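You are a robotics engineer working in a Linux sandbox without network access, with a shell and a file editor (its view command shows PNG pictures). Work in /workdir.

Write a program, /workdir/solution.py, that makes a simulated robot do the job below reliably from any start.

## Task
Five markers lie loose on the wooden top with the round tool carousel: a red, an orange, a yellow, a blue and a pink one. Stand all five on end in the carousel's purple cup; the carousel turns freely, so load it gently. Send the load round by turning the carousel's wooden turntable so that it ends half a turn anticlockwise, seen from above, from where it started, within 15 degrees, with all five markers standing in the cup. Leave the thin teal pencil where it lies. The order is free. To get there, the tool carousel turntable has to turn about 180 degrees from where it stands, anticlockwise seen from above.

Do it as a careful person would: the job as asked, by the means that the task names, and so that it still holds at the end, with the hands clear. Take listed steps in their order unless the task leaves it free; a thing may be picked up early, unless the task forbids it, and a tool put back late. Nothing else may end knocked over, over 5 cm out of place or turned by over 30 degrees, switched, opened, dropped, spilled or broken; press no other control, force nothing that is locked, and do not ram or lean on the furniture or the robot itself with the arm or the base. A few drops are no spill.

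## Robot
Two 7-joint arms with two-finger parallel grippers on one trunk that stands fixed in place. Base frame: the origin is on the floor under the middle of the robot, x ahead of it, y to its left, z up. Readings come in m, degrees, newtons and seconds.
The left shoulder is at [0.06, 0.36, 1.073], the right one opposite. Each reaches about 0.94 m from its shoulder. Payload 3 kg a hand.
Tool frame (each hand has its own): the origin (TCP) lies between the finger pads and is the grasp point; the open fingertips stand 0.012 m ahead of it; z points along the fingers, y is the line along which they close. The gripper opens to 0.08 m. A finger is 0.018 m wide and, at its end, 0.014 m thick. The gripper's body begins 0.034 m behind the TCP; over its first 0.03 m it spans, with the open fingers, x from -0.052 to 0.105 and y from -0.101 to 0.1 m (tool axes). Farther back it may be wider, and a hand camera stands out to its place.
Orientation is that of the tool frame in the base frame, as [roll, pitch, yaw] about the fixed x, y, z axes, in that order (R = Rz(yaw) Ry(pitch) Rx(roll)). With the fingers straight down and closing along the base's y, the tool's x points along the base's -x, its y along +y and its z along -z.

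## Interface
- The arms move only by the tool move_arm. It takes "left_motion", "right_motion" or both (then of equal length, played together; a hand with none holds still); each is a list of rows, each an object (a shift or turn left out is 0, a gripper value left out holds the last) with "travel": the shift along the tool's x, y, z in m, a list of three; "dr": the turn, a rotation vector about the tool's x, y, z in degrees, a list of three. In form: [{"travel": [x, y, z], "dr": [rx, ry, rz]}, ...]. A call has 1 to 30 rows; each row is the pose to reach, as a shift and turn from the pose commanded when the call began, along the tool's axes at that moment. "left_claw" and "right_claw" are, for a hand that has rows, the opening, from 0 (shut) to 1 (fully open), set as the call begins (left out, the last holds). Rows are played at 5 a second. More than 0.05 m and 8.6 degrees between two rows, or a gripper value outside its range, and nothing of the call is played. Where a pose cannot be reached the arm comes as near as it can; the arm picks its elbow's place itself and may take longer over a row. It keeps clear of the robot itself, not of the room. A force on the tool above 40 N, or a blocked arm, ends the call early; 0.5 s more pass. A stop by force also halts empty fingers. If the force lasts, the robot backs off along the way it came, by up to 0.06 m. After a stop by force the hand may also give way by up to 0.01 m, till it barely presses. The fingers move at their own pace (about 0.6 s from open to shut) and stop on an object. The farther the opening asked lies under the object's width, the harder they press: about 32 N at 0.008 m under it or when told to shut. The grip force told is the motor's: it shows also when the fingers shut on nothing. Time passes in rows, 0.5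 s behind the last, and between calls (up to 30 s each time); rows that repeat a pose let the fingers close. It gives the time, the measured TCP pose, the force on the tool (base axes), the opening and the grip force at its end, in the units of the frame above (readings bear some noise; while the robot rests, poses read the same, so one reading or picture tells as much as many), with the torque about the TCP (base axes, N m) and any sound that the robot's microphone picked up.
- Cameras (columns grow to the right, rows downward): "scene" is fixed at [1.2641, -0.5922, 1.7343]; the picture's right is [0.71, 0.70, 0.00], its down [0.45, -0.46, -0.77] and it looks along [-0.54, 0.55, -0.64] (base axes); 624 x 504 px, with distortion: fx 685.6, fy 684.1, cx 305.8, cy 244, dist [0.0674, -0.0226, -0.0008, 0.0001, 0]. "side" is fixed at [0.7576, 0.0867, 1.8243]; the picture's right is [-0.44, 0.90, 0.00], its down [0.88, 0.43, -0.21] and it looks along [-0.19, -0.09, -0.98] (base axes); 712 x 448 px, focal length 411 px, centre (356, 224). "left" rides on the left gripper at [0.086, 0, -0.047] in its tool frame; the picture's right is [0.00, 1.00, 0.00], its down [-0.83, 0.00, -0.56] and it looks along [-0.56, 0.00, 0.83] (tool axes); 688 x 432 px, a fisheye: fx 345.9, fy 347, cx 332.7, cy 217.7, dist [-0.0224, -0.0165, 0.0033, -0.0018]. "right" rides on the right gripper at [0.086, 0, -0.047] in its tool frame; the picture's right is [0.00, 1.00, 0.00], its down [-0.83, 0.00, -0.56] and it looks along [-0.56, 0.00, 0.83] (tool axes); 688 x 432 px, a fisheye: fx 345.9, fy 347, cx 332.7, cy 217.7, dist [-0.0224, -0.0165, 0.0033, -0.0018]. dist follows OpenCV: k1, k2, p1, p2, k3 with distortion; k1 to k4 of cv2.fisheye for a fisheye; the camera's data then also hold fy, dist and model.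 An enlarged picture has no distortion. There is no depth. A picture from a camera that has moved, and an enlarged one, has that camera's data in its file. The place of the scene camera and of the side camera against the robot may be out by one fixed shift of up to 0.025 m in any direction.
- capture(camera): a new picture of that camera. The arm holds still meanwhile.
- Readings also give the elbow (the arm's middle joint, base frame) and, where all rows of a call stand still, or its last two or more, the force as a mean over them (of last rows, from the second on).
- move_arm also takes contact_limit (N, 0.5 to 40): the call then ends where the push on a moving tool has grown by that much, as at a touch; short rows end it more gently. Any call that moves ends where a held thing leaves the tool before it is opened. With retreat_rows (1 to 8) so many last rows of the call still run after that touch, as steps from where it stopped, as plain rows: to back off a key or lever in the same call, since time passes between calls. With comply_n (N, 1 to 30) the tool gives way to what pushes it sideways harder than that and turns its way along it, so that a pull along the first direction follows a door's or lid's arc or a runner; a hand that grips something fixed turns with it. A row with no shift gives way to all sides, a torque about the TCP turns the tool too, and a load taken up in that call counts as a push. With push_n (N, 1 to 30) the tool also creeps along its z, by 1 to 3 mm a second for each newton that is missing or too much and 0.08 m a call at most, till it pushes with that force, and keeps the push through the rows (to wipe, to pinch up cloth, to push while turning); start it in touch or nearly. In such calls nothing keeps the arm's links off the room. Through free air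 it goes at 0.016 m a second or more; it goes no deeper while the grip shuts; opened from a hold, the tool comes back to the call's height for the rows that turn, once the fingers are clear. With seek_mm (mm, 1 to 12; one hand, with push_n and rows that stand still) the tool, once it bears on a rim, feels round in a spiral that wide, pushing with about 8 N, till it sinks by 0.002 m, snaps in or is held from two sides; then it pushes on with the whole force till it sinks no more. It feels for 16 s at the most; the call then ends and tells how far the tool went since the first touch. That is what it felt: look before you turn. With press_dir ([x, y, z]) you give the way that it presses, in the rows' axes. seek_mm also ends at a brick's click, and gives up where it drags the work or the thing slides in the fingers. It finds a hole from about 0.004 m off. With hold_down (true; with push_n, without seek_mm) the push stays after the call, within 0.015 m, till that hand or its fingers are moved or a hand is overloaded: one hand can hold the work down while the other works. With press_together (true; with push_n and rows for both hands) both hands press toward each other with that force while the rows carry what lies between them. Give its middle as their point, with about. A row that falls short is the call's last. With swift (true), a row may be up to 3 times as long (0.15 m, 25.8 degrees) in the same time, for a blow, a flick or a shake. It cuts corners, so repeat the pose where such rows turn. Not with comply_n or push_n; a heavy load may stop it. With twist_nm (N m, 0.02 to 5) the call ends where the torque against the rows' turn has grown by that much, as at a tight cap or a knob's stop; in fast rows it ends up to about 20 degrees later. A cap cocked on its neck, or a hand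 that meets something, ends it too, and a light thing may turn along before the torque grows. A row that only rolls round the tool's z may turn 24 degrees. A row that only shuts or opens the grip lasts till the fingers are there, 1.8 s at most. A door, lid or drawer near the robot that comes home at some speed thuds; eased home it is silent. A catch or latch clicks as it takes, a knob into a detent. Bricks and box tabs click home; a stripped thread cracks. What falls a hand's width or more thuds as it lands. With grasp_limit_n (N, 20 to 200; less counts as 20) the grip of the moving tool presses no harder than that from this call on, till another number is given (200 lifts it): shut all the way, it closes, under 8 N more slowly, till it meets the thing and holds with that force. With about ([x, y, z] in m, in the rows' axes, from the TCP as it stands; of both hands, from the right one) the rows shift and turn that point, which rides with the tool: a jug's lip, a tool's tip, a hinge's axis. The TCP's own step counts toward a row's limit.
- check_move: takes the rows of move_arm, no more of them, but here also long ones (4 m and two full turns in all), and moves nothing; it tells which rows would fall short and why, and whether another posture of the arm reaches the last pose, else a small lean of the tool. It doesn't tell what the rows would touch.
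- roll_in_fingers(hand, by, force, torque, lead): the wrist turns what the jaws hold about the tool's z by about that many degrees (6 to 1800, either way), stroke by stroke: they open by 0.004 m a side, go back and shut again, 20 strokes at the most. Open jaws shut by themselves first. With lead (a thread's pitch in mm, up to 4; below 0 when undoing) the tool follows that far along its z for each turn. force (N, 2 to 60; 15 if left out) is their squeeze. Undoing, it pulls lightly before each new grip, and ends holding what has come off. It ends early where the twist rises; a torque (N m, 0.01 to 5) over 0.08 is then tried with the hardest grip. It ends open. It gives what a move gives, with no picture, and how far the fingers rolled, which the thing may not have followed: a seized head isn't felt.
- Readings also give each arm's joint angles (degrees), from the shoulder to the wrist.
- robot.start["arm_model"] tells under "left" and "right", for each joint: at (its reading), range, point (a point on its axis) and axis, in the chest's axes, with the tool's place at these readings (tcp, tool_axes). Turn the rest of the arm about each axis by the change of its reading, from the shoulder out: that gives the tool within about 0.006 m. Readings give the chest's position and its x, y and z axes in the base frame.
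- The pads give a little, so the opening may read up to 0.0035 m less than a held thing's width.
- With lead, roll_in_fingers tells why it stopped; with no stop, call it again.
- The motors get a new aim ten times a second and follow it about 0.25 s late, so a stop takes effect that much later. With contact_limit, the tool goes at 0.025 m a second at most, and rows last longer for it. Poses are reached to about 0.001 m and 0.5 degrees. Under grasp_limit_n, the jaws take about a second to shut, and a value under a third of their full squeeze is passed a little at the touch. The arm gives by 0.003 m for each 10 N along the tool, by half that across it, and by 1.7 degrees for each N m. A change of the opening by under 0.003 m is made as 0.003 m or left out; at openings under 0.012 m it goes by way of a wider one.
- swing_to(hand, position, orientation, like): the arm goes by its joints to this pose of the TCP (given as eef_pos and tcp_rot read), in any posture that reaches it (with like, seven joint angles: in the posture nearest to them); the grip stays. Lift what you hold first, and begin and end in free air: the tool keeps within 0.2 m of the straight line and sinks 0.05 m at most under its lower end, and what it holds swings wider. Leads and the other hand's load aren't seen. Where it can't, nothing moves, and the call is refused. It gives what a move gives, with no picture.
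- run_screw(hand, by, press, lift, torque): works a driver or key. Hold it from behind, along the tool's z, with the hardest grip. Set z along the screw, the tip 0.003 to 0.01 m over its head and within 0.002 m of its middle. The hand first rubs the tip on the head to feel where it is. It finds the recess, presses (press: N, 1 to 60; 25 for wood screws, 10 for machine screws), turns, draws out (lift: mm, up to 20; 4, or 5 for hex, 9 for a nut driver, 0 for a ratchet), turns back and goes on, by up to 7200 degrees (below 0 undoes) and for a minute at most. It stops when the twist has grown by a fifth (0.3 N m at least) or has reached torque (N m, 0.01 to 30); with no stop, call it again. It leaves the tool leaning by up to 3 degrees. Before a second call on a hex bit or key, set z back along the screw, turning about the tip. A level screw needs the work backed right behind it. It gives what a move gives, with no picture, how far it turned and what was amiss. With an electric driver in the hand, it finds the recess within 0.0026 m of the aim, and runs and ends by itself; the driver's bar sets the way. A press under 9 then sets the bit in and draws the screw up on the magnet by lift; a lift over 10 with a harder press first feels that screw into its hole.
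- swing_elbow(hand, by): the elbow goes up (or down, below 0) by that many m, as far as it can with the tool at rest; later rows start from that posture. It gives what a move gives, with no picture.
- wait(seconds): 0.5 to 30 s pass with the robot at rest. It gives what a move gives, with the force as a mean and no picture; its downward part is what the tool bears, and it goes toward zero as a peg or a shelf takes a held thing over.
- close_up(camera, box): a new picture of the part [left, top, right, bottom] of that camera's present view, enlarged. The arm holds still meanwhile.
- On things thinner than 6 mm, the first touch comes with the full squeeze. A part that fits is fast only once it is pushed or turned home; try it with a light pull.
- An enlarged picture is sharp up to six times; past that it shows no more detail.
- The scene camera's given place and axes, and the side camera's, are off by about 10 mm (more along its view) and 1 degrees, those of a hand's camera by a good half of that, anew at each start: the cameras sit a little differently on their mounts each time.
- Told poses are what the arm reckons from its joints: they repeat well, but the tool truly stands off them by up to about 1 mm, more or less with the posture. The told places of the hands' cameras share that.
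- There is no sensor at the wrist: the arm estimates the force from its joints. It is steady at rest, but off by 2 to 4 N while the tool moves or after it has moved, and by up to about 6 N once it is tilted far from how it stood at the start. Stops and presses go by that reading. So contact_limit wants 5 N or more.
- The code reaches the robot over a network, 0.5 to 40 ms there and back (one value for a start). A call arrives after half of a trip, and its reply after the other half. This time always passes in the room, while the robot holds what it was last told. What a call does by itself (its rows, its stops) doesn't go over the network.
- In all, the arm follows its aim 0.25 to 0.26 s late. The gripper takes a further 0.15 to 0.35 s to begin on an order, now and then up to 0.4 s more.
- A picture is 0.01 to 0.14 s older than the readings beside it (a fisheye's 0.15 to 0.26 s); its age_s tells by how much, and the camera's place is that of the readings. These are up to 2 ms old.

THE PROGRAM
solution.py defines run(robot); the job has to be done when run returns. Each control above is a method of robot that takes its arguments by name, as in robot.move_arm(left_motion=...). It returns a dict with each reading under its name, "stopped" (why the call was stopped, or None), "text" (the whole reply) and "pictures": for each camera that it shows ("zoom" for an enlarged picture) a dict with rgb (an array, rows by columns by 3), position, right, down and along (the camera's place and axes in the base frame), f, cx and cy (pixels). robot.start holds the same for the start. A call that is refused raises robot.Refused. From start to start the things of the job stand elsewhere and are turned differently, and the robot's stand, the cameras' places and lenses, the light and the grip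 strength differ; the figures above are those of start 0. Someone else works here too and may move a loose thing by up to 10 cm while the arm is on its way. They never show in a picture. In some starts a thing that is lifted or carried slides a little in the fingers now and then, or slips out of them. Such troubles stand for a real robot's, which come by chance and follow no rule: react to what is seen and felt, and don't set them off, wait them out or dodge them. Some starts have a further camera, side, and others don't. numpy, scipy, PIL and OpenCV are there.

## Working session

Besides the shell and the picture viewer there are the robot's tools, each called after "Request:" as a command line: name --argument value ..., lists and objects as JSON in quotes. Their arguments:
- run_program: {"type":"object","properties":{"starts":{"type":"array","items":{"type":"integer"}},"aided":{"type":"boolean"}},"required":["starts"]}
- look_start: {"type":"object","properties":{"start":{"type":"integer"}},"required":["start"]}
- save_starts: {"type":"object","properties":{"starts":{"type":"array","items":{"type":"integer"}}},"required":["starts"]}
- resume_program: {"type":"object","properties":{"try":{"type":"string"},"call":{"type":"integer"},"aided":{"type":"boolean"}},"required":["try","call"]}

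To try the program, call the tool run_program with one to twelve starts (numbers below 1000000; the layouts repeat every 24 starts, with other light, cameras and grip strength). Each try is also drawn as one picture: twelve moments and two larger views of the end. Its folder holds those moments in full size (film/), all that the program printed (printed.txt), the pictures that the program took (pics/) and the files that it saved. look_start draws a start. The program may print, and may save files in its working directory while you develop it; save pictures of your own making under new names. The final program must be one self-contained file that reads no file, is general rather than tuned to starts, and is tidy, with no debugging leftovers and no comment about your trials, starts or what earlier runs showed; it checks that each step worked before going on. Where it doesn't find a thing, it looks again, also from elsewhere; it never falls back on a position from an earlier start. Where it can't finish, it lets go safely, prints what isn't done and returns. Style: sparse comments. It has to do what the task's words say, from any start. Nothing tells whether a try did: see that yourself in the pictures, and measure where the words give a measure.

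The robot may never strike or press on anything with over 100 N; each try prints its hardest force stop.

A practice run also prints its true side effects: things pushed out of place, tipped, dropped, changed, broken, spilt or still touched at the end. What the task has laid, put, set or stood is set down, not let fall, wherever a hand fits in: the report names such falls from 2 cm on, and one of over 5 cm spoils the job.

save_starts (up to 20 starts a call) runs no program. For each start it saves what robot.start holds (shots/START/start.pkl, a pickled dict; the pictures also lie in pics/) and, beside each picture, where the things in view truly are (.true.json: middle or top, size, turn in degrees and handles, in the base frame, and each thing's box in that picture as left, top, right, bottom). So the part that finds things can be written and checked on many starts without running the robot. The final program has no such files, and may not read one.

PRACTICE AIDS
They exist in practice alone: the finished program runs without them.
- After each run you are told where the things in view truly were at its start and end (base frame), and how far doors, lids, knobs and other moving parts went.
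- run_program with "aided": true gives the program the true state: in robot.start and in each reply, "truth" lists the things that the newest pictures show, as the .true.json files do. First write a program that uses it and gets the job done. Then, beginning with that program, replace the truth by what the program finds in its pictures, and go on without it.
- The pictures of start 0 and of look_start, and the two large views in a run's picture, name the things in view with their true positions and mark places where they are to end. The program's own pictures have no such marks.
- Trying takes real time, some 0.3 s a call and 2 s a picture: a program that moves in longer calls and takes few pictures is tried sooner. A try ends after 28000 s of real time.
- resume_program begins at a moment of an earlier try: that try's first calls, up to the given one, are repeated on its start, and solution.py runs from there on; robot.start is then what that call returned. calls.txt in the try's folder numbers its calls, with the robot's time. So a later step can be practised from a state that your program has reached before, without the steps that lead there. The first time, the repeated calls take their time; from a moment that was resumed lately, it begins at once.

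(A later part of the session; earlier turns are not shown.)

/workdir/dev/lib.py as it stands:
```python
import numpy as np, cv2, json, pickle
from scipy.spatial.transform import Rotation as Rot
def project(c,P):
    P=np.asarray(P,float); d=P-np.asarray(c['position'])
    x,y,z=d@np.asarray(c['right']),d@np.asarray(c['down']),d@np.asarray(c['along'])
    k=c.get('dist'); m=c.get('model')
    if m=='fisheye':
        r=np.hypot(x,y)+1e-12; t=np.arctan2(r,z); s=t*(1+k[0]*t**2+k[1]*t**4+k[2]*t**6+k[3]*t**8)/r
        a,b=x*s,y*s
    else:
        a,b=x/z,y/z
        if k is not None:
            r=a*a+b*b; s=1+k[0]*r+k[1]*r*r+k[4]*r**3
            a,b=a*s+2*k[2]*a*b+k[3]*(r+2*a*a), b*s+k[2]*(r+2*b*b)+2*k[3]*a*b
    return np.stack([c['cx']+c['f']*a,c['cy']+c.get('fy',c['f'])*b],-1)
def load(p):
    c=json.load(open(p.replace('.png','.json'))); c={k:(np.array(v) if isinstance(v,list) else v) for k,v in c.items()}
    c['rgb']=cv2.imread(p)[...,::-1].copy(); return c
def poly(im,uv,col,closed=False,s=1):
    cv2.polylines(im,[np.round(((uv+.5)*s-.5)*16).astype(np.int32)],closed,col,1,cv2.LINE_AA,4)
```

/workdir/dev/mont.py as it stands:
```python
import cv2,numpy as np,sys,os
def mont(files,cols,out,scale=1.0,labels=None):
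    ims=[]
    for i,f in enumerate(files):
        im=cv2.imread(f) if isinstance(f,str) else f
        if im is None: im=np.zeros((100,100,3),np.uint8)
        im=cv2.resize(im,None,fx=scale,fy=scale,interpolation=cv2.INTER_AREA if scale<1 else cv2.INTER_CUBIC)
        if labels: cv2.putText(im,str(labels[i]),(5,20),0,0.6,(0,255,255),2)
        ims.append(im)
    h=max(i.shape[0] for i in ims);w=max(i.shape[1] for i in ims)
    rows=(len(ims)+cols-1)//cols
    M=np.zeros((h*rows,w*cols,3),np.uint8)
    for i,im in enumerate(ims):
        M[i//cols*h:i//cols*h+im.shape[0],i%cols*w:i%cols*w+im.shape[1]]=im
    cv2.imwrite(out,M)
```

Request:
run_program --starts '[0]' --aided true

```text
start 0: the program ran to its end; ended at 30 s after 20 calls; force stops 0; side effects: none; picture: runs/005_start0/film.png
truly, at the start (base frame, m): marker middle [0.669, -0.154, 0.856], turned -167.0 degrees; empty carousel cup top [0.544, -0.06, 0.88], turned 0.0 degrees; marker middle [0.787, -0.054, 0.856], turned -13.0 degrees; marker middle [0.789, 0.022, 0.856], turned -23.0 degrees; marker middle [0.741, 0.108, 0.856], turned -179.0 degrees; marker middle [0.872, 0.172, 0.856], turned -23.0 degrees; tool carousel turntable middle [0.545, 0.009, 0.892], turned to 0.0 degrees (shut 0.0, open 360.0); eyelet press lever middle [0.809, 0.314, 1.143], turned to -0.0 degrees (shut 0.0, open 80.0); eyelet press ram middle [0.77, 0.35, 0.968], slid to -0.0 (shut -0.001, open 0.036); leather tag middle [0.66, 0.475, 0.851], turned -91.0 degrees; leather tag middle [0.725, 0.475, 0.851], turned -92.0 degrees; leather tag middle [0.79, 0.476, 0.851], turned -92.0 degrees
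truly, at the end (base frame, m): marker middle [0.669, -0.154, 0.856], turned -167.0 degrees; empty carousel cup top [0.549, 0.076, 0.88], turned 176.0 degrees; marker middle [0.787, -0.054, 0.856], turned -13.0 degrees; marker middle [0.789, 0.022, 0.856], turned -23.0 degrees; marker middle [0.741, 0.108, 0.856], turned -179.0 degrees; marker middle [0.872, 0.172, 0.856], turned -23.0 degrees; tool carousel turntable middle [0.543, 0.007, 0.892], turned to 175.9 degrees (shut 0.0, open 360.0); reds drawer middle [0.555, -0.04, 0.738], slid to 0.0 (shut 0.0, open 0.256); eyelet press lever middle [0.809, 0.314, 1.143], turned to -0.0 degrees (shut 0.0, open 80.0); eyelet press ram middle [0.77, 0.35, 0.968], slid to -0.0 (shut -0.001, open 0.036)
truly, parts that move: tool carousel turntable turns from 0 (shut) to 360 (open) degrees: 0 at the start, 0 to 175.9 on the way, 175.9 at the end; eyelet press lever turns from 0 (shut) to 80 (open) degrees: -0 at the start, -0 to -0 on the way, -0 at the end; eyelet press ram slides from -1 (shut) to 36 (open) mm: -0 at the start, -0 to -0 on the way, -0 at the end; reds drawer slides from 0 (shut) to 256 (open) mm: 0 at the start, 0 to 0 on the way, 0 at the end; yellows drawer slides from 0 (shut) to 256 (open) mm: 0 at the start, 0 to 0 on the way, 0 at the end
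swing_to 2.3 None [0.6188, -0.1833, 1.1773] [-180.0, 0.0, -180.0] [0.2, 0.3, -0.3] [-0.08, 0.0, 0.03] 0.08 0.1 [12.7, 4.3, 5.0, 97.5, -0.4, 78.2, 17.8]
move_arm 4.0 None [0.6189, -0.1835, 1.1774] [-180.0, 0.0, -180.0] [0.3, 0.3, -0.8] [-0.04, 0.01, 0.03] 0.0238 0.0 [12.7, 4.2, 5.0, 97.6, -0.4, 78.2, 17.8]
move_arm 5.5 None [0.6189, -0.1835, 1.1774] [-180.0, 0.0, -180.0] [0.3, 0.4, -0.7] [-0.05, 0.0, 0.04] 0.0479 0.0 [12.7, 4.2, 5.0, 97.6, -0.4, 78.2, 17.8]
swing_to 7.5 None [0.5447, 0.0072, 1.12] [-180.0, 0.0, -180.0] [-0.1, 1.7, 1.2] [0.04, 0.06, -0.11] 0.0479 0.1 [32.6, 8.9, 4.9, 100.0, -0.8, 71.2, 37.6]
move_arm 9.2 None [0.5439, 0.0085, 1.0617] [-180.0, 0.0, -180.0] [0.8, 0.5, 2.3] [-0.09, 0.17, -0.02] 0.0479 0.0 [32.5, 10.9, 5.1, 105.9, -1.1, 63.3, 38.0]
move_arm 11.5 None [0.5439, 0.0084, 1.0617] [-180.0, 0.0, -180.0] [1.1, 0.3, 2.5] [-0.1, 0.22, -0.01] 0.0281 19.2 [32.5, 10.9, 5.1, 105.9, -1.1, 63.3, 38.0]
[(-0.0, [0.545, 0.009, 0.892])]
move_arm 14.2 None [0.5436, 0.0086, 1.0617] [179.9, 0.0, -91.7] [-0.6, 2.2, 1.8] [0.18, 0.34, 0.0] 0.0281 18.9 [25.8, 11.0, 12.3, 105.9, -2.6, 63.3, -49.3]
[(88.1, [0.543, 0.009, 0.892])]
move_arm 17.0 None [0.5434, 0.0083, 1.0617] [180.0, 0.3, -3.9] [-0.8, 3.0, 3.2] [-0.12, 0.38, 0.03] 0.0281 19.2 [18.8, 11.5, 19.8, 105.8, -4.1, 63.6, -136.1]
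[(175.7, [0.543, 0.007, 0.892])]
move_arm 18.9 None [0.5439, 0.0078, 1.0619] [180.0, 0.3, -3.9] [0.9, 2.0, 2.0] [-0.15, 0.24, -0.02] 0.048 0.1 [18.7, 11.5, 19.8, 105.8, -4.1, 63.6, -136.1]
[(175.9, [0.543, 0.007, 0.892])]
move_arm 19.8 None [0.5442, 0.0078, 1.1203] [-179.9, 0.1, -3.9] [-0.2, 0.1, 1.5] [0.06, 0.13, -0.15] 0.048 0.1 [18.5, 9.3, 20.1, 100.0, -3.2, 71.3, -136.7]
wait 30.3 None [0.5439, 0.0078, 1.1203] [-179.9, 0.1, -3.9] [-0.2, 0.2, 1.5] [0.05, 0.14, -0.14] 0.048 0.0 [18.5, 9.3, 20.1, 100.0, -3.2, 71.3, -136.7]
[(175.9, [0.543, 0.007, 0.892])]
```

```bash
cd /workdir/dev; python3 -c "
from mont import *
import glob
f=sorted(glob.glob('../runs/005_start0/pics/*zoom.png'))[:2]+sorted(glob.glob('../runs/005_start0/pics/*right.png'))[1:]
ims=[cv2.imread(x) for x in f]
ims[:2]=[(255*(i/255.)**0.5).astype(np.uint8) for i in ims[:2]]
mont(ims,3,'m0.png',0.85)
"
```

```text
(no output)
```

View /workdir/dev/m0.png

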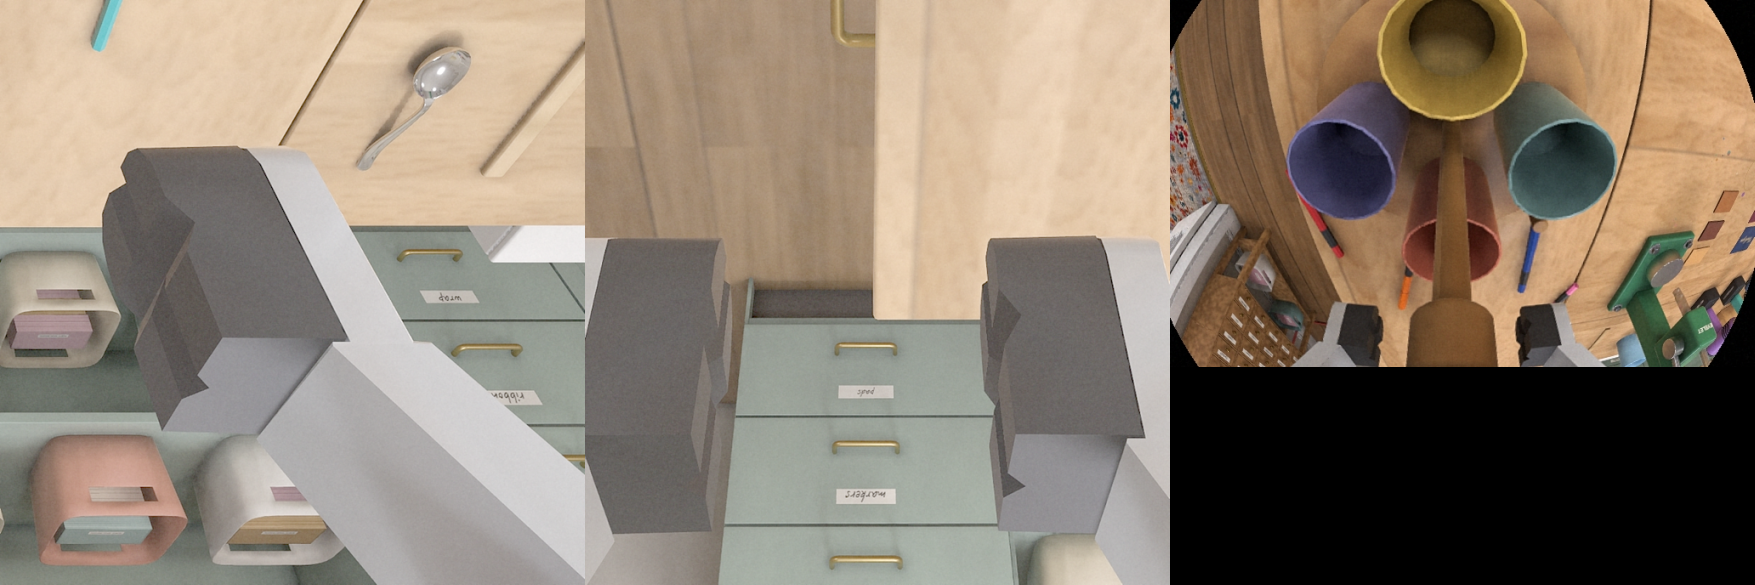

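```bash
cd /workdir; mkdir -p src; cat > src/a_base.py <<'E'
"""Stand five markers in the carousel's purple cup, then turn the carousel half a turn."""
import itertools
from collections import namedtuple

import cv2
import numpy as np
from scipy.optimize import least_squares
from scipy.spatial.transform import Rotation

UP = np.array([0.0, 0.0, 1.0])
COLOURS = ("red", "orange", "yellow", "blue", "pink")

# Sizes in m; heights are above the wooden top.
LENGTH, RADIUS, LYING = 0.138, 0.0063, 0.0055
CUP_ORBIT, CUP_OUTER, CUP_INNER = 0.068, 0.035, 0.0325
DISC_TOP, CUP_FLOOR, CUP_RIM = 0.026, 0.030, 0.110
DISC_RADIUS, PEG_ORBIT, PEG_TOP = 0.118, 0.105, 0.072
KNOB_RADIUS, KNOB_FOOT, KNOB_TOP = 0.0143, 0.198, 0.224
CUPS = ("purple", "clay", "teal", "mustard")  # anticlockwise
FINGER_TIP, FINGER_HALF = 0.0115, 0.009

Rod = namedtuple("Rod", "centre axis")


def unit(v):
    return v / (np.linalg.norm(v, axis=-1, keepdims=True) + 1e-12)


def size(v):
    return np.linalg.norm(v, axis=-1)


def heading(angle):
    angle = np.asarray(angle, float)
    return np.stack([np.cos(angle), np.sin(angle), np.zeros_like(angle)], -1)


def wrap(angle):
    return (angle + np.pi) % (2 * np.pi) - np.pi


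def turn(vector):
    return Rotation.from_rotvec(vector).as_matrix()


def turn_between(a, b):
    """Rotation vector, in base axes, that takes the frames a to the frames b."""
    return Rotation.from_matrix(b @ np.swapaxes(a, -1, -2)).as_rotvec()


def apply(matrix, vector):
    return (matrix @ vector[..., None])[..., 0]


def grid(*axes):
    return [a.ravel() for a in np.meshgrid(*axes, indexing="ij")]


def beads(a, b, radius, step):
    """Spheres (x, y, z, r) along the line from a to b."""
    points = np.linspace(a, b, int(size(np.subtract(b, a)) / step) + 2)
    return np.c_[points, np.full(len(points), radius)]


def ring(centre, orbit, radius, count):
    points = centre + orbit * heading(np.arange(count) * 2 * np.pi / count)
    return np.c_[points, np.full(count, radius)]


def ends(rod, inset=0.0):
    half = rod.axis * (LENGTH / 2 - inset)
    return rod.centre - half, rod.centre + half


def rod_distance(points, rod):
    offset = points - rod.centre
    along = np.clip(offset @ rod.axis, -LENGTH / 2, LENGTH / 2)
    return size(offset - along[..., None] * rod.axis)


class Carousel(namedtuple("Carousel", "base angle")):
    """base: the axis at the height of the wooden top; angle: bearing of the purple cup."""

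    def cup(self, index=0):
        return self.base + CUP_ORBIT * heading(self.angle + index * np.pi / 2)

    def peg(self):
        return self.base + PEG_ORBIT * heading(self.angle + 0.75 * np.pi)

    def spheres(self):
        parts = [ring(self.base + UP * 0.016, DISC_RADIUS - 0.01, 0.011, 44),
                 beads(self.peg() + UP * DISC_TOP, self.peg() + UP * (PEG_TOP - 0.005), 0.008, 0.012),
                 beads(self.base + UP * CUP_RIM, self.base + UP * KNOB_FOOT, 0.009, 0.012),
                 [[*(self.base + UP * (KNOB_TOP - 0.013)), 0.018]]]
        for index in range(4):
            cup = self.cup(index)
            parts.append(ring(cup + UP * (CUP_RIM - 0.002), CUP_OUTER - 0.0015, 0.003, 20))
            parts.append(beads(cup + UP * 0.035, cup + UP * (CUP_RIM - 0.034), CUP_OUTER + 0.001, 0.02))
        return np.vstack(parts)


class Arm:
    """Kinematics of one arm, for many postures at once."""

    def __init__(self, name, start):
        model = start["arm_model"][name]
        chest, origin = np.array(start["chest axes"]), np.array(start["chest position"])
        self.name = name
        self.zero = np.radians(model["at"])
        self.low, self.high = np.radians(model["range"]).T
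        self.points = origin + np.array(model["point"]) @ chest
        self.axes = unit(np.array(model["axis"]) @ chest)
        self.tcp = origin + np.array(model["tcp"]) @ chest
        self.tool = Rotation.from_matrix((np.array(model["tool_axes"]) @ chest).T).as_matrix()
        self.skews = np.cross(np.eye(3), self.axes[:, None])
        self.shoulder = self.points[0]

    def forward(self, q):
        rot, shift = np.tile(np.eye(3), (len(q), 1, 1)), np.zeros((len(q), 3))
        points, axes = np.empty((2, len(q), 7, 3))
        for i, skew in enumerate(self.skews):
            axes[:, i], points[:, i] = rot @ self.axes[i], rot @ self.points[i] + shift
            angle = (q[:, i] - self.zero[i])[:, None, None]
            rot = rot @ (np.eye(3) + np.sin(angle) * skew + (1 - np.cos(angle)) * (skew @ skew))
            shift = points[:, i] - rot @ self.points[i]
        return rot @ self.tool, rot @ self.tcp + shift, points, axes

    def strain(self, q):
        """How awkward a posture is, and the gradient of that."""
        half = (self.high - self.low) / 2
        u = (q - (self.high + self.low) / 2) / half
        weight = np.array([0.03, 0.03, 0.25, 0.0, 0.05, 0.0, 0.0])
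        return (u ** 8 + weight * q ** 2).sum(1), 8 * u ** 7 / half + 2 * weight * q

    def solve(self, rot, pos, q, steps=8, relax=0.0):
        """Postures near q that reach the poses, and whether they do so well inside the joint ranges."""
        low, high = self.low + 0.06, self.high - 0.06
        low[3] = np.radians(36)  # the arm is stretched a little below this
        for step in range(steps + 1):
            now, tcp, points, axes = self.forward(q)
            error = np.c_[pos - tcp, 0.3 * turn_between(now, rot)]
            if step == steps:
                return q, size(error) < 5e-4
            jac = np.concatenate([np.cross(axes, tcp[:, None] - points), 0.3 * axes], 2)
            drift = -relax * (step < steps - 4) * self.strain(q)[1].clip(-0.5, 0.5)
            jac_t = np.swapaxes(jac, 1, 2)
            damping = (1e-5 + 0.03 * size(error) ** 2)[:, None, None] * np.eye(6)
            move = drift + apply(jac, np.linalg.solve(jac_t @ jac + damping,
                                                      (error - apply(jac_t, drift))[..., None])[..., 0])
            move /= np.maximum(1, np.abs(move).max(1, keepdims=True) / 0.5)
            q = np.clip(q + move, low, high)

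    def reach(self, rot, pos):
        """The easiest posture for each pose, and its strain (infinite where there is none)."""
        seeds = np.tile(np.radians([0.0, 15, 0, 90, 0, 75, 0]), (3, len(pos), 1))
        ahead = pos - self.shoulder
        seeds[:, :, 0] = np.arctan2(ahead[:, 1], ahead[:, 0]) * self.axes[0, 2]
        seeds[:, :, 6] = (self.low[6] + self.high[6]) / 2 + np.radians([[-110], [0], [110]])
        q, good = self.solve(np.tile(rot, (3, 1, 1)), np.tile(pos, (3, 1)), seeds.reshape(-1, 7), 22, 0.6)
        cost = np.where(good, self.strain(q)[0], np.inf).reshape(3, -1)
        best = cost.argmin(0), np.arange(len(pos))
        return q.reshape(3, -1, 7)[best], cost[best]

    def spheres(self, q):
        """Spheres round the links, up to the flange."""
        rot, tcp, points, axes = self.forward(q)
        elbow, wrist, back = points[:, 3], points[:, 4], -rot[:, :, 2]
        parts = [((self.shoulder + elbow) / 2, 0.08), (elbow, 0.1), (wrist, 0.065),
                 (tcp + 0.16 * back, 0.052), (tcp + 0.21 * back, 0.058), (tcp + 0.25 * back, 0.055)]
        parts += [(wrist - d * axes[:, 4] * self.forearm_sign, 0.068) for d in (0.18, 0.25, 0.32)]
        parts += [(wrist - d * axes[:, 4] * self.forearm_sign + s * axes[:, 5], 0.058)
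                  for d, side in ((0.0, 0.075), (0.07, 0.06), (0.13, 0.04)) for s in (side, -side)]
        return np.stack([np.c_[p, np.full(len(q), r)] for p, r in parts], 1)

    @property
    def forearm_sign(self):
        return np.sign((self.points[4] - self.points[3]) @ self.axes[4])


def hand_boxes(opening):
    """Corners (low, high) of boxes round the fingers, body and camera, in the tool frame."""
    w = opening / 2
    fingers = [[[-FINGER_HALF, w, -0.008], [FINGER_HALF, w + 0.014, FINGER_TIP]],
               [[-0.0105, w, -0.02], [0.0105, w + 0.021, -0.008]],
               [[-0.0105, w, -0.036], [0.0105, w + 0.027, -0.02]]]
    body = np.array([[[-0.021, -0.102, -0.075], [0.021, 0.102, -0.034]],
                     [[-0.032, -0.104, -0.112], [0.032, 0.104, -0.075]],
                     [[-0.045, -0.092, -0.16], [0.045, 0.104, -0.112]],
                     [[-0.052, -0.017, -0.084], [-0.028, 0.017, -0.046]],
                     [[0.03, -0.007, -0.098], [0.08, 0.007, -0.066]],
                     [[0.074, -0.014, -0.085], [0.098, 0.014, -0.05]],
                     [[0.09, -0.014, -0.08], [0.108, 0.014, -0.06]]])
    mirrored = np.sort(np.array(fingers) * [1, -1, 1], axis=1)
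    return np.concatenate([fingers, mirrored, body + [[-0.003], [0.003]]]).astype(np.float32)


def hand_gap(rot, pos, opening, spheres):
    """Distance of the hand from the spheres, pose by pose (exact up to 5 cm)."""
    gap = np.full(len(pos), 0.05)
    middle = pos - 0.07 * rot[:, :, 2]
    pose, sphere = np.nonzero(size(spheres[None, :, :3] - middle[:, None]) < 0.185 + spheres[:, 3])
    local = np.einsum("nji,nj->in", rot[pose], spheres[sphere, :3] - pos[pose]).astype(np.float32)
    nearest = np.full(len(pose), np.inf, np.float32)
    for low, high in hand_boxes(opening)[..., None]:
        out = np.maximum(np.maximum(low - local, local - high), 0)
        nearest = np.minimum(nearest, (out * out).sum(0))
    np.minimum.at(gap, pose, np.sqrt(nearest) - spheres[sphere, 3])
    return gap


def hand_floor(rot, pos, opening):
    """Height of the hand's lowest point."""
    boxes = hand_boxes(opening)
    middle, half = boxes.mean(1), (boxes[:, 1] - boxes[:, 0]) / 2
    return pos[:, 2] + (rot[:, 2] @ middle.T - np.abs(rot[:, 2]) @ half.T).min(1)


def sphere_gap(a, b):
    """Least distance of each set of spheres in a (n, m, 4) from the spheres b."""
    square = (a[..., :3] ** 2).sum(-1)[..., None] + (b[:, :3] ** 2).sum(-1) - 2 * a[..., :3] @ b[:, :3].T
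    return (np.sqrt(np.maximum(square, 0)) - a[..., 3:] - b[:, 3]).min((1, 2))
E
cat > dev/t_fk.py <<'E'
import sys,pickle,time; sys.path.insert(0,'../src')
from a_base import *
for run in ['004','005']:
    st,log=pickle.load(open(f'../runs/{run}_start0/log.pkl','rb'))
    for h in ['left','right']:
        a=Arm(h,st); E=[]
        for n,k,r in log:
            if 't' in r:
                R,p,_,_=a.forward(np.radians([r[h+'_joint angles']]))
                E.append([1000*size(p[0]-r[h+'_eef_pos']),np.degrees(size(turn_between(R[0],Rotation.from_euler('xyz',r[h+'_tcp_rot'],degrees=True).as_matrix())))])
        print(h,np.max(E,0))
a=Arm('left',st)
rng=np.random.default_rng(0)
q=rng.uniform(np.radians([-40,-20,-40,45,-120,0,-190]),np.radians([60,70,40,140,120,170,100]),(1000,7))
R,p,_,_=a.forward(q); t=time.time(); q2,c=a.reach(R,p); print(time.time()-t,np.isfinite(c).mean(),np.median(c),np.median(a.strain(q)[0]))
E
cd dev; python3 t_fk.py
```

```text
left [1.01582413 0.12275751]
right [1.21345177 0.14188383]
left [1.04169708 0.09951851]
right [0.8582097  0.16432238]
0.5972163677215576 0.998 0.14173170095511706 0.19626169387785036
```

```bash
cd /workdir; cat > src/c_plan.py <<'E'
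from a_base import *  # DEV


Grasp = namedtuple("Grasp", "arm rot pos opening held q_above cost")
Placing = namedtuple("Placing", "rot pos entry rod q_above cost")
HOVER = 0.07
RELEASED = 0.021


def rod_spheres(rod, radius=RADIUS):
    return beads(*ends(rod, 0.003), radius, 0.008)


def carried(held, rot, pos):
    """Spheres along a held marker, pose by pose."""
    local = beads(*ends(held, 0.004), RADIUS, 0.012)
    points = pos[:, None] + local[:, :3] @ np.swapaxes(rot, 1, 2)
    return np.concatenate([points, np.full(points.shape[:2] + (1,), RADIUS)], 2)


def frames_round(axis, roll):
    """Frames whose first column is the axis; at roll 0 their third column points most nearly up."""
    axis = np.broadcast_to(axis, (len(roll), 3))
    side = unit(np.cross(UP, axis) + [1e-9, 0, 0])
    normal = np.cos(roll)[:, None] * np.cross(axis, side) + np.sin(roll)[:, None] * side
    return np.stack([axis, np.cross(normal, axis), normal], -1)


class Room:
    """What a hand has to keep clear of: the wooden top and a set of spheres."""

    def __init__(self, level, spheres):
        self.level, self.spheres = level, spheres

    def arm_gap(self, arm, q):
        links = arm.spheres(q)
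        return np.minimum(sphere_gap(links, self.spheres), (links[..., 2] - links[..., 3]).min(1) - self.level)

    def gap(self, arm, q, opening, held=None):
        rot, pos = arm.forward(q)[:2]
        gaps = [self.arm_gap(arm, q), hand_gap(rot, pos, opening, self.spheres),
                hand_floor(rot, pos, opening) - self.level]
        if held is not None:
            load = carried(held, rot, pos)
            gaps += [sphere_gap(load, self.spheres), load[..., 2].min(1) - RADIUS - self.level]
        return np.min(gaps, 0)

    def slide_gap(self, rot, pos, way, opening):
        """Least gap of the hand as it slides from each pose along way."""
        gap = hand_gap(rot, pos, opening, self.spheres)
        for share in (0.12, 0.25, 0.45, 0.7, 1.0):
            free = gap > 0
            gap[free] = np.minimum(gap[free], hand_gap(rot[free], (pos + share * way)[free], opening, self.spheres))
        return gap

    def postures(self, arm, rot, pos, way):
        """Postures at pos + way from which the hand can slide to pos, and their cost."""
        q, cost = arm.reach(rot, pos)
        above, good = arm.solve(rot, pos + way, q)
        gap = np.minimum(self.arm_gap(arm, q), self.arm_gap(arm, above))
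        good &= (gap > 0.004) & (np.abs(above - q).max(1) < 0.7)
        stretch = np.maximum(0, np.radians(48) - np.minimum(q, above)[:, 3])
        cost = np.maximum(cost, arm.strain(above)[0]) + 30 * np.maximum(0, 0.03 - gap) + 3 * stretch
        return above, np.where(good, cost, np.inf)

    def route(self, arm, start, goal, opening, held=None):
        """Postures to swing through from start to goal, or None."""
        (rot0, rot1), (pos0, pos1) = arm.forward(np.array([start, goal]))[:2]
        margin = min(0.02, 0.7 * self.gap(arm, np.array([start, goal]), opening, held).min())
        inward = unit((arm.shoulder - (pos0 + pos1) / 2) * [1, 1, 0])
        rng = np.random.default_rng(0)

        def clear(path):
            for a, b in zip(path, path[1:]):
                q = np.linspace(a, b, 4 + int(np.abs(b - a).max() / 0.05))
                pos = arm.forward(q)[1]
                stray = size(pos - np.linspace(pos[0], pos[-1], len(q))).max()
                if stray > (0.15 if held is None else 0.05) or pos[:, 2].min() < min(pos[0, 2], pos[-1, 2]) - 0.035:
                    return False
                if self.gap(arm, q, opening, held).min() < margin:
                    return False
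            return True

        if clear([start, goal]):
            return [goal]
        detours = [UP * lift + inward * back for lift, back in
                   ((0, 0), (0.04, 0), (0.08, 0), (0.14, 0), (0.06, 0.08), (0.22, 0), (0.14, 0.1), (0.25, 0.2))]
        detours += list(rng.normal(0, 0.1, (25, 3)) + UP * 0.12)
        for detour, shares in itertools.product(detours, ([0.5], [0.25, 0.75], [0.05, 0.35, 0.65, 0.95])):
            share = np.array(shares)[:, None]
            q = start + share * (goal - start)
            q, good = arm.solve(arm.forward(q)[0], pos0 + share * (pos1 - pos0) + detour, q, 10)
            if clear([start, *q, goal]):
                return [*q, goal]
        return None


def find_grasps(room, arms, rod, reaches, limit=70):
    """Ways to take a marker, best first; reaches are distances of the grip from its upper end."""
    upright = abs(rod.axis[2]) > 0.25
    rolls = np.arange(-180, 180, 20) if upright else [0, -10, 10]
    end, reach, side, tilt, roll = grid([1, -1], reaches, [1, -1], np.radians([45, 36, 27, 18, 8, 0, -12, -24]),
                                        np.radians(rolls))
    frame = frames_round(end[:, None] * rod.axis, roll)
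    down, normal = frame[..., 0], frame[..., 2]
    cos, sin = np.cos(tilt)[:, None], np.sin(tilt)[:, None]
    x, z = side[:, None] * (cos * down + sin * normal), sin * down - cos * normal
    rot = np.stack([x, np.cross(z, x), z], -1)
    grip = rod.centre + down * (reach - LENGTH / 2)[:, None]
    way = HOVER * unit(UP - z * upright)
    full = FINGER_TIP * cos[:, 0] + FINGER_HALF * np.abs(sin[:, 0])
    options = []
    for opening, extra in ((0.032, 0.0), (0.022, 0.35)):
        raised = np.maximum(0.002, (room.level + 0.0008 - hand_floor(rot, grip, opening)) / normal[:, 2].clip(0.3))
        pos = grip + normal * raised[:, None]
        keep = np.nonzero((full - raised > 0.003) & (z[:, 2] < -0.2))[0]
        gap = room.slide_gap(rot[keep], pos[keep], way[keep], opening)
        cost = (extra + 120 * np.maximum(0, 0.007 - gap) + 1.2 * (np.pi / 4 - tilt[keep])
                + 20 * np.abs(reach[keep] - reaches[0]) + (not upright) * 4 * np.abs(roll[keep]))
        options += [(c, i, opening, pos[i]) for c, i, g in zip(cost, keep, gap) if g > 0.002]
    options = list({o[1]: o for o in sorted(options, key=lambda o: -o[0])}.values())
    options = sorted(options, key=lambda o: o[0])[:2 * limit]
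    grasps = []
    for arm in arms if options else []:
        index, pos = [o[1] for o in options], np.array([o[3] for o in options])
        above, effort = room.postures(arm, rot[index], pos, way[index])
        for (cost, i, opening, at), q, more in zip(options, above, effort):
            if np.isfinite(more):
                held = Rod((rod.centre - at) @ rot[i], down[i] @ rot[i])
                grasps.append(Grasp(arm, rot[i], at, opening, held, q, cost + 0.5 * more))
    return sorted(grasps, key=lambda g: g.cost)[:limit]


def find_slots(carousel, standing):
    """Places for one more marker in the cup: foot, axis (foot to top), way out and cost."""
    x, y, bearing = grid(*[np.arange(-0.024, 0.025, 0.004)] * 2, np.radians(np.arange(0, 360, 15)))
    spin = turn(UP * carousel.angle)
    foot = np.c_[x, y, np.zeros_like(x)] @ spin.T
    rest = heading(bearing + carousel.angle) * (CUP_INNER - RADIUS - 0.003) + UP * (CUP_RIM - CUP_FLOOR)
    axis = unit(rest - foot)
    lean = np.arccos(axis[:, 2])
    keep = (size(foot) < 0.0225) & (lean > np.radians(6)) & (lean < np.radians(27))
    foot, rest, axis, lean = (np.tile(a[keep].T, 2).T for a in (foot, rest, axis, lean))
    slant = np.repeat([0.0, 0.6], keep.sum())[:, None]
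    way = (UP + slant * axis * [1, 1, 0] / axis[:, 2:]) * (CUP_RIM - CUP_FLOOR)
    wall = CUP_INNER - RADIUS - np.maximum(size(foot), size((foot + way)[:, :2]))
    skew = size(np.cross(unit(rest * [1, 1, 0]), foot))
    foot = foot + carousel.cup() + UP * (CUP_FLOOR + 0.003)
    gap = np.full(len(foot), 0.02)
    shaft = foot[:, None] + axis[:, None] * np.linspace(0.003, LENGTH - 0.003, 18)[:, None]
    for share, rod in itertools.product(np.linspace(0, 1.6, 14), standing):
        gap = np.minimum(gap, rod_distance(shaft + share * way[:, None], rod).min(1) - 2 * RADIUS)
    cost = (250 * np.maximum(0, 0.004 - gap) + 150 * np.maximum(0, 0.008 - wall) + 40 * skew
            + 4 * np.abs(lean - np.radians(LEAN)) + 0.1 * slant[:, 0])
    order = np.argsort(cost)[:160]
    return foot[order], axis[order], way[order] * 1.85, cost[order]


LEAN = 11


def find_placings(room, arm, held, slots, limit=40):
    """Hand poses that stand the held marker in a slot, best first."""
    slot, roll = grid(np.arange(len(slots[0])), np.radians(np.arange(0, 360, 15)))
    foot, axis, way, cost = (a[slot] for a in slots)
    grip = np.stack([held.axis, side := unit(np.cross([0, 0, 1], held.axis)), np.cross(held.axis, side)])
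    rot = frames_round(-axis, roll) @ grip
    pos = foot - rot @ ends(held)[1]
    away = (unit(axis * [1, 1, 0]) * unit(rot[:, :, 2] * [1, 1, 0])).sum(1)
    wrist = size(pos - 0.21 * rot[:, :, 2] - arm.shoulder)
    cost = cost + 0.5 * (1 - away) + 8 * np.maximum(0, wrist - 0.68) + 8 * np.maximum(0, 0.4 - wrist)
    keep = np.nonzero(wrist < 0.79)[0]
    keep = keep[np.argsort(cost[keep])][:700]
    gap = np.minimum(room.slide_gap(rot[keep], pos[keep], way[keep], RELEASED),
                     hand_gap(rot[keep], pos[keep] - 0.03 * rot[keep, :, 2], RELEASED, room.spheres))
    keep, gap = keep[gap > 0.001], gap[gap > 0.001]
    cost = cost[keep] + 150 * np.maximum(0, 0.007 - gap)
    order = np.argsort(cost)
    order = np.r_[order[:limit], order[limit::8]]
    keep, cost = keep[order], cost[order]
    if not len(keep):
        return []
    above, effort = room.postures(arm, rot[keep], pos[keep], way[keep])
    return sorted((Placing(rot[i], pos[i], way[i], Rod(foot[i] + axis[i] * LENGTH / 2, -axis[i]), q, c)
                   for i, q, c in zip(keep, above, cost + 0.7 * effort) if np.isfinite(c)), key=lambda p: p.cost)
E
cat > dev/truth.py <<'E'
import json,glob,pickle,sys
sys.path.insert(0,'/workdir/src')
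from a_base import *
def things(i):
    th={}
    for f in sorted(glob.glob(f'/workdir/shots/{i}/pics/*.true.json')):
        for t in json.load(open(f))['things']: th[(t['name'],tuple(t.get('centre',t.get('top'))))]=t
    return list(th.values())
def truth(i):
    th=things(i)+things(i%24)
    tt=[t for t in th if 'turntable' in t['name']][0]
    base=np.array([*tt['pivot'][:2],0.85]); h=np.array(tt['handles'][0])-base
    car=Carousel(base,np.radians(round(np.degrees(np.arctan2(h[1],h[0])-0.75*np.pi))))
    ms={tuple(t['centre']):t for t in th if t['name']=='marker'}.values()
    ms=sorted(ms,key=lambda t:-np.array(t['centre'])@heading(car.angle))
    rods={c:Rod(np.array([*t['centre'][:2],0.8555]),heading(np.radians(t['yaw']))) for c,t in zip(COLOURS,ms)}
    f=heading(car.angle+np.pi/2); l=heading(car.angle+np.pi)
    ram=np.array([t for t in th if 'ram' in t['name']][0]['centre']); ram[2]=0.85
    pencil=Rod(base+0.4*f+0.042*l+UP*0.0035,f)
    return car,rods,(ram,f,l),pencil
def start(i): return pickle.load(open(f'/workdir/shots/{i}/start.pkl','rb'))
def press_spheres(ram,f,l):
    c=ram+0.04*f
    return np.vstack([beads(c+UP*0.03,c+UP*0.16,0.095,0.04),beads(c+UP*0.22,c+UP*0.38,0.06,0.03)])
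E
cat > dev/t_plan.py <<'E'
from truth import *
from c_plan import *
import time
for i in map(int,sys.argv[1:]):
    st=start(i); car,rods,press,pencil=truth(i); arms=[Arm(h,st) for h in('right','left')]
    standing=[]; t0=time.time(); out=[]
    fixed=np.vstack([car.spheres(),press_spheres(*press),rod_spheres(pencil,0.004)])
    while rods:
        slots=find_slots(car,standing); best=None
        for c,rod in rods.items():
            room=Room(0.85,np.vstack([fixed]+[rod_spheres(r) for k,r in rods.items() if k!=c]+[rod_spheres(r) for r in standing]))
            gs=find_grasps(room,arms,rod,[0.015,0.025]); seen=set()
            for g in gs:
                key=(g.arm.name,*g.held.axis.round(2),*g.held.centre.round(2))
                if key in seen: continue
                if best and g.cost+0.3>best[0] or len(seen)>8: break
                seen.add(key)
                ps=find_placings(room,g.arm,g.held,slots)
                if ps and (best is None or g.cost+ps[0].cost<best[0]): best=(g.cost+ps[0].cost,c,g,ps[0],room)
            if best and best[0]<1.5: break
        if best is None:
            out.append('STUCK '+str({c:len(find_grasps(Room(0.85,fixed),arms,r,[0.069,0.05,0.03,0.015])) for c,r in rods.items()})); break
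        _,c,g,p,room=best
        rt=room.route(g.arm,g.q_above,p.q_above,0.012,g.held)
        out.append(f"{c[:2]}:{g.arm.name[0]}{'B' if g.held.axis[0]>0 else 'A'}{np.degrees(np.arcsin(g.held.axis[2])):.0f} g{g.cost:.1f} p{p.cost:.1f} r{len(rt) if rt else 'X'}")
        del rods[c]; standing.append(p.rod)
    print(i,f'{time.time()-t0:.0f}s',' | '.join(out),flush=True)
E
cd dev; export OMP_NUM_THREADS=1 OPENBLAS_NUM_THREADS=1; python3 t_plan.py $(seq 0 11) > a.txt & python3 t_plan.py $(seq 12 23) > b.txt; wait; cat a.txt b.txt
```

```text
0 5s re:rB18 g0.6 p0.1 r1 | or:rB0 g1.3 p0.4 r2 | STUCK {'yellow': 13, 'blue': 45, 'pink': 0}
1 10s re:rB8 g0.8 p0.1 r2 | or:rA8 g0.8 p0.3 r2 | ye:rB8 g0.9 p0.7 r5 | pi:lA18 g0.7 p1.5 r2 | bl:lA8 g0.9 p3.1 r3
2 3s re:rB8 g0.9 p0.1 r1 | bl:lA-12 g1.6 p1.3 r5 | STUCK {'orange': 0, 'yellow': 0, 'pink': 0}
3 2s re:rB36 g0.4 p0.1 r2 | or:rB45 g0.5 p0.4 r2 | STUCK {'yellow': 0, 'blue': 6, 'pink': 0}
4 5s re:rA8 g0.8 p0.1 r1 | or:rB0 g1.5 p0.5 r1 | ye:rA0 g1.5 p0.6 r5 | bl:lA-12 g1.6 p1.7 r3 | STUCK {'pink': 0}
5 8s re:rB18 g0.8 p0.1 r2 | bl:lA8 g1.1 p0.4 r5 | or:rA-12 g1.2 p0.8 r5 | ye:rA0 g1.1 p2.0 r5 | STUCK {'pink': 0}
6 9s re:rB27 g0.4 p0.1 r1 | or:rB8 g0.8 p0.4 r1 | ye:rB-12 g1.2 p0.7 r2 | pi:lA18 g1.2 p1.5 r3 | bl:lA0 g1.0 p3.1 r5
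7 4s re:rB8 g1.2 p0.1 r1 | or:rB0 g1.0 p0.4 r1 | STUCK {'yellow': 3, 'blue': 37, 'pink': 6}
8 7s re:rB36 g0.3 p0.1 r1 | or:rB45 g0.0 p0.4 r1 | ye:rB27 g0.4 p0.7 r2 | bl:rA18 g0.6 p1.1 r5 | pi:rA8 g0.9 p2.2 r3
9 7s re:rB36 g0.8 p0.1 r2 | or:rB36 g0.8 p0.4 r2 | ye:rB45 g0.0 p0.6 r5 | bl:rA27 g0.5 p1.1 r5 | pi:rA8 g0.9 p2.8 r1
10 6s re:rB36 g0.2 p0.2 r1 | or:rB45 g0.0 p0.6 r1 | ye:rB45 g0.0 p0.7 r2 | bl:rB36 g0.2 p1.0 r1 | STUCK {'pink': 70}
11 12s re:lB36 g0.2 p1.0 r2 | or:lB36 g0.2 p1.1 r1 | ye:lB36 g0.2 p1.3 r2 | bl:lB36 g0.5 p2.5 r5 | pi:rB18 g1.1 p4.0 r5
12 8s re:rB45 g0.0 p0.1 r5 | or:rB8 g0.8 p0.4 r1 | ye:rB8 g0.9 p0.7 r1 | pi:lA18 g1.0 p1.5 r3 | bl:rB0 g1.3 p1.4 r2
13 7s re:rB45 g0.0 p0.1 r2 | or:rB18 g0.6 p0.3 r1 | ye:rA8 g0.9 p0.6 r1 | bl:rA-12 g1.6 p1.1 r5 | STUCK {'pink': 15}
14 6s re:rB36 g0.2 p0.1 r3 | or:rB45 g0.3 p0.4 r2 | ye:rB0 g1.3 p0.6 r1 | bl:lA-12 g1.2 p1.9 r5 | STUCK {'pink': 0}
15 7s re:rB27 g0.4 p0.1 r1 | or:rA8 g0.8 p0.3 r2 | ye:rB18 g0.6 p0.7 r1 | bl:rA0 g1.0 p1.4 r5 | STUCK {'pink': 34}
16 13s re:rB18 g0.7 p0.1 r2 | pi:lA8 g0.8 p0.4 r3 | or:rA-12 g1.3 p0.8 r5 | ye:rA0 g1.2 p1.9 r5 | STUCK {'blue': 21}
17 10s re:rB27 g0.4 p0.1 r1 | or:rB8 g0.9 p0.4 r1 | ye:rB-12 g1.2 p0.7 r1 | bl:lA0 g1.0 p2.2 r3 | pi:lA8 g1.3 p3.3 r5
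18 10s re:rB45 g0.2 p0.1 r2 | or:rB36 g0.3 p0.4 r2 | ye:rB8 g0.8 p0.6 r3 | pi:lB45 g0.2 p2.2 r2 | bl:lA8 g0.9 p2.2 r3
19 5s re:rB8 g0.9 p0.1 r2 | or:rB0 g1.0 p0.4 r2 | ye:rA0 g1.9 p0.6 r1 | bl:rB-12 g1.8 p1.1 r5 | STUCK {'pink': 5}
20 8s re:rB27 g0.5 p0.1 r2 | or:rA18 g0.6 p0.3 r5 | ye:rA0 g1.0 p0.6 r1 | STUCK {'blue': 69, 'pink': 28}
21 11s re:rB27 g0.4 p0.1 r2 | bl:rA8 g0.8 p0.3 r3 | pi:rB45 g0.0 p0.6 r2 | ye:rA18 g1.1 p1.7 r5 | or:rA18 g0.6 p2.7 r2
22 8s re:lB45 g0.0 p0.9 r2 | or:lB36 g0.2 p0.8 r5 | ye:lB36 g0.2 p1.0 r3 | bl:lB36 g0.2 p2.2 r5 | STUCK {'pink': 13}
23 6s re:rB45 g0.3 p0.2 r5 | or:rB45 g0.1 p0.5 r3 | ye:rB27 g0.4 p0.6 r1 | bl:rB27 g0.4 p0.8 r1 | pi:rA18 g0.6 p2.2 r1
```

```bash
cd /workdir; python3 - <<'E'
import re
s=open('src/a_base.py').read()
a=s.index('    def spheres(self, q):'); b=s.index('def hand_boxes')
s=s[:a]+'''    def spheres(self, q):
        """Spheres round the links, up to the flange; the forearm bows out along the wrist's axis."""
        rot, tcp, points, axes = self.forward(q)
        elbow, wrist, back = points[:, 3], points[:, 4], -rot[:, :, 2]
        parts = [((self.shoulder + elbow) / 2, 0.09), (elbow, 0.11)]
        parts += [(tcp + d * back, r) for d, r in ((0.16, 0.049), (0.2, 0.055), (0.245, 0.052))]
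        parts += [(wrist + d * self.forearm * axes[:, 4] + side * axes[:, 5], r) for d, side, r in (
            (0, -0.005, 0.056), (0, 0.04, 0.054), (0, 0.08, 0.055), (0.06, 0.085, 0.044), (0.12, 0.07, 0.044),
            (0.18, 0.035, 0.055), (0.24, 0, 0.06), (0.31, 0, 0.064))]
        return np.stack([np.c_[p, np.full(len(q), r)] for p, r in parts], 1)


'''+s[b:]
s=s.replace("        self.shoulder = self.points[0]\n","        self.shoulder = self.points[0]\n        self.forearm = np.sign((self.points[3] - self.points[4]) @ self.axes[4])\n")
open('src/a_base.py','w').write(s)
E
cd dev; cat > ov.py <<'E'
from truth import *
import lib
from mont import mont
def box(lo,hi):
    c=np.array(list(itertools.product(*zip(lo,hi))))
    return [(c[i],c[j]) for i in range(8) for j in range(i) if (c[i]!=c[j]).sum()==1]
B=[([-0.04,-0.045,0],[0.12,0.045,0.012]),([0.06,-0.021,0.012],[0.105,0.021,0.19]),([-0.02,-0.021,0.125],[0.105,0.021,0.19]),([0,0,0],[0.001,0.001,0.25])]
st,log=pickle.load(open('../runs/004_start0/log.pkl','rb'))
ims=[]
for c,off in ((log[-2][2]['pictures']['zoom'],None),):
    im=c['rgb'][...,::-1].copy(); o=np.array([0.77,0.35,0.85])
    d=np.array([14.0,-30.7])*c['f']/2026.6
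    for lo,hi in B:
        for a,b in box(lo,hi): lib.poly(im,lib.project(c,o+np.array([a,b]))+d,(0,0,255))
    lib.poly(im,lib.project(c,np.array([[0.79,0.314,1.01],[0.816,0.314,1.2],[0.822,0.314,1.245]]))+d,(0,255,255))
    ims.append(im)
def drawarm(c,a,q,d):
    im=c['rgb'][...,::-1].copy()
    for s in a.spheres(np.radians([q]))[0]:
        u=lib.project(c,s[:3])+d; r=s[3]*c['f']/((s[:3]-c['position'])@c['along'])
        cv2.circle(im,tuple(np.round(u).astype(int)),int(r),(0,200,0),1,cv2.LINE_AA)
    return im
ims.append(drawarm(lib.load('../runs/003_start0/pics/020_scene.png'),Arm('right',st),[43.6, 51.1, -30.3, 69.6, 25.4, 65.7, -77.4],[4.7,-10]))
for i,cam in ((19,'scene'),(18,'scene'),(0,'side'),(6,'scene')):
    s=start(i); c=dict(s['pictures'][cam]); c['rgb']=drawarm(c,Arm('left',s),s['left_joint angles'],0)[...,::-1]
    ims.append(drawarm(c,Arm('right',s),s['right_joint angles'],0))
mont(ims,3,'m0.png',0.9)
E
python3 ov.py
```

```text
(no output)
```

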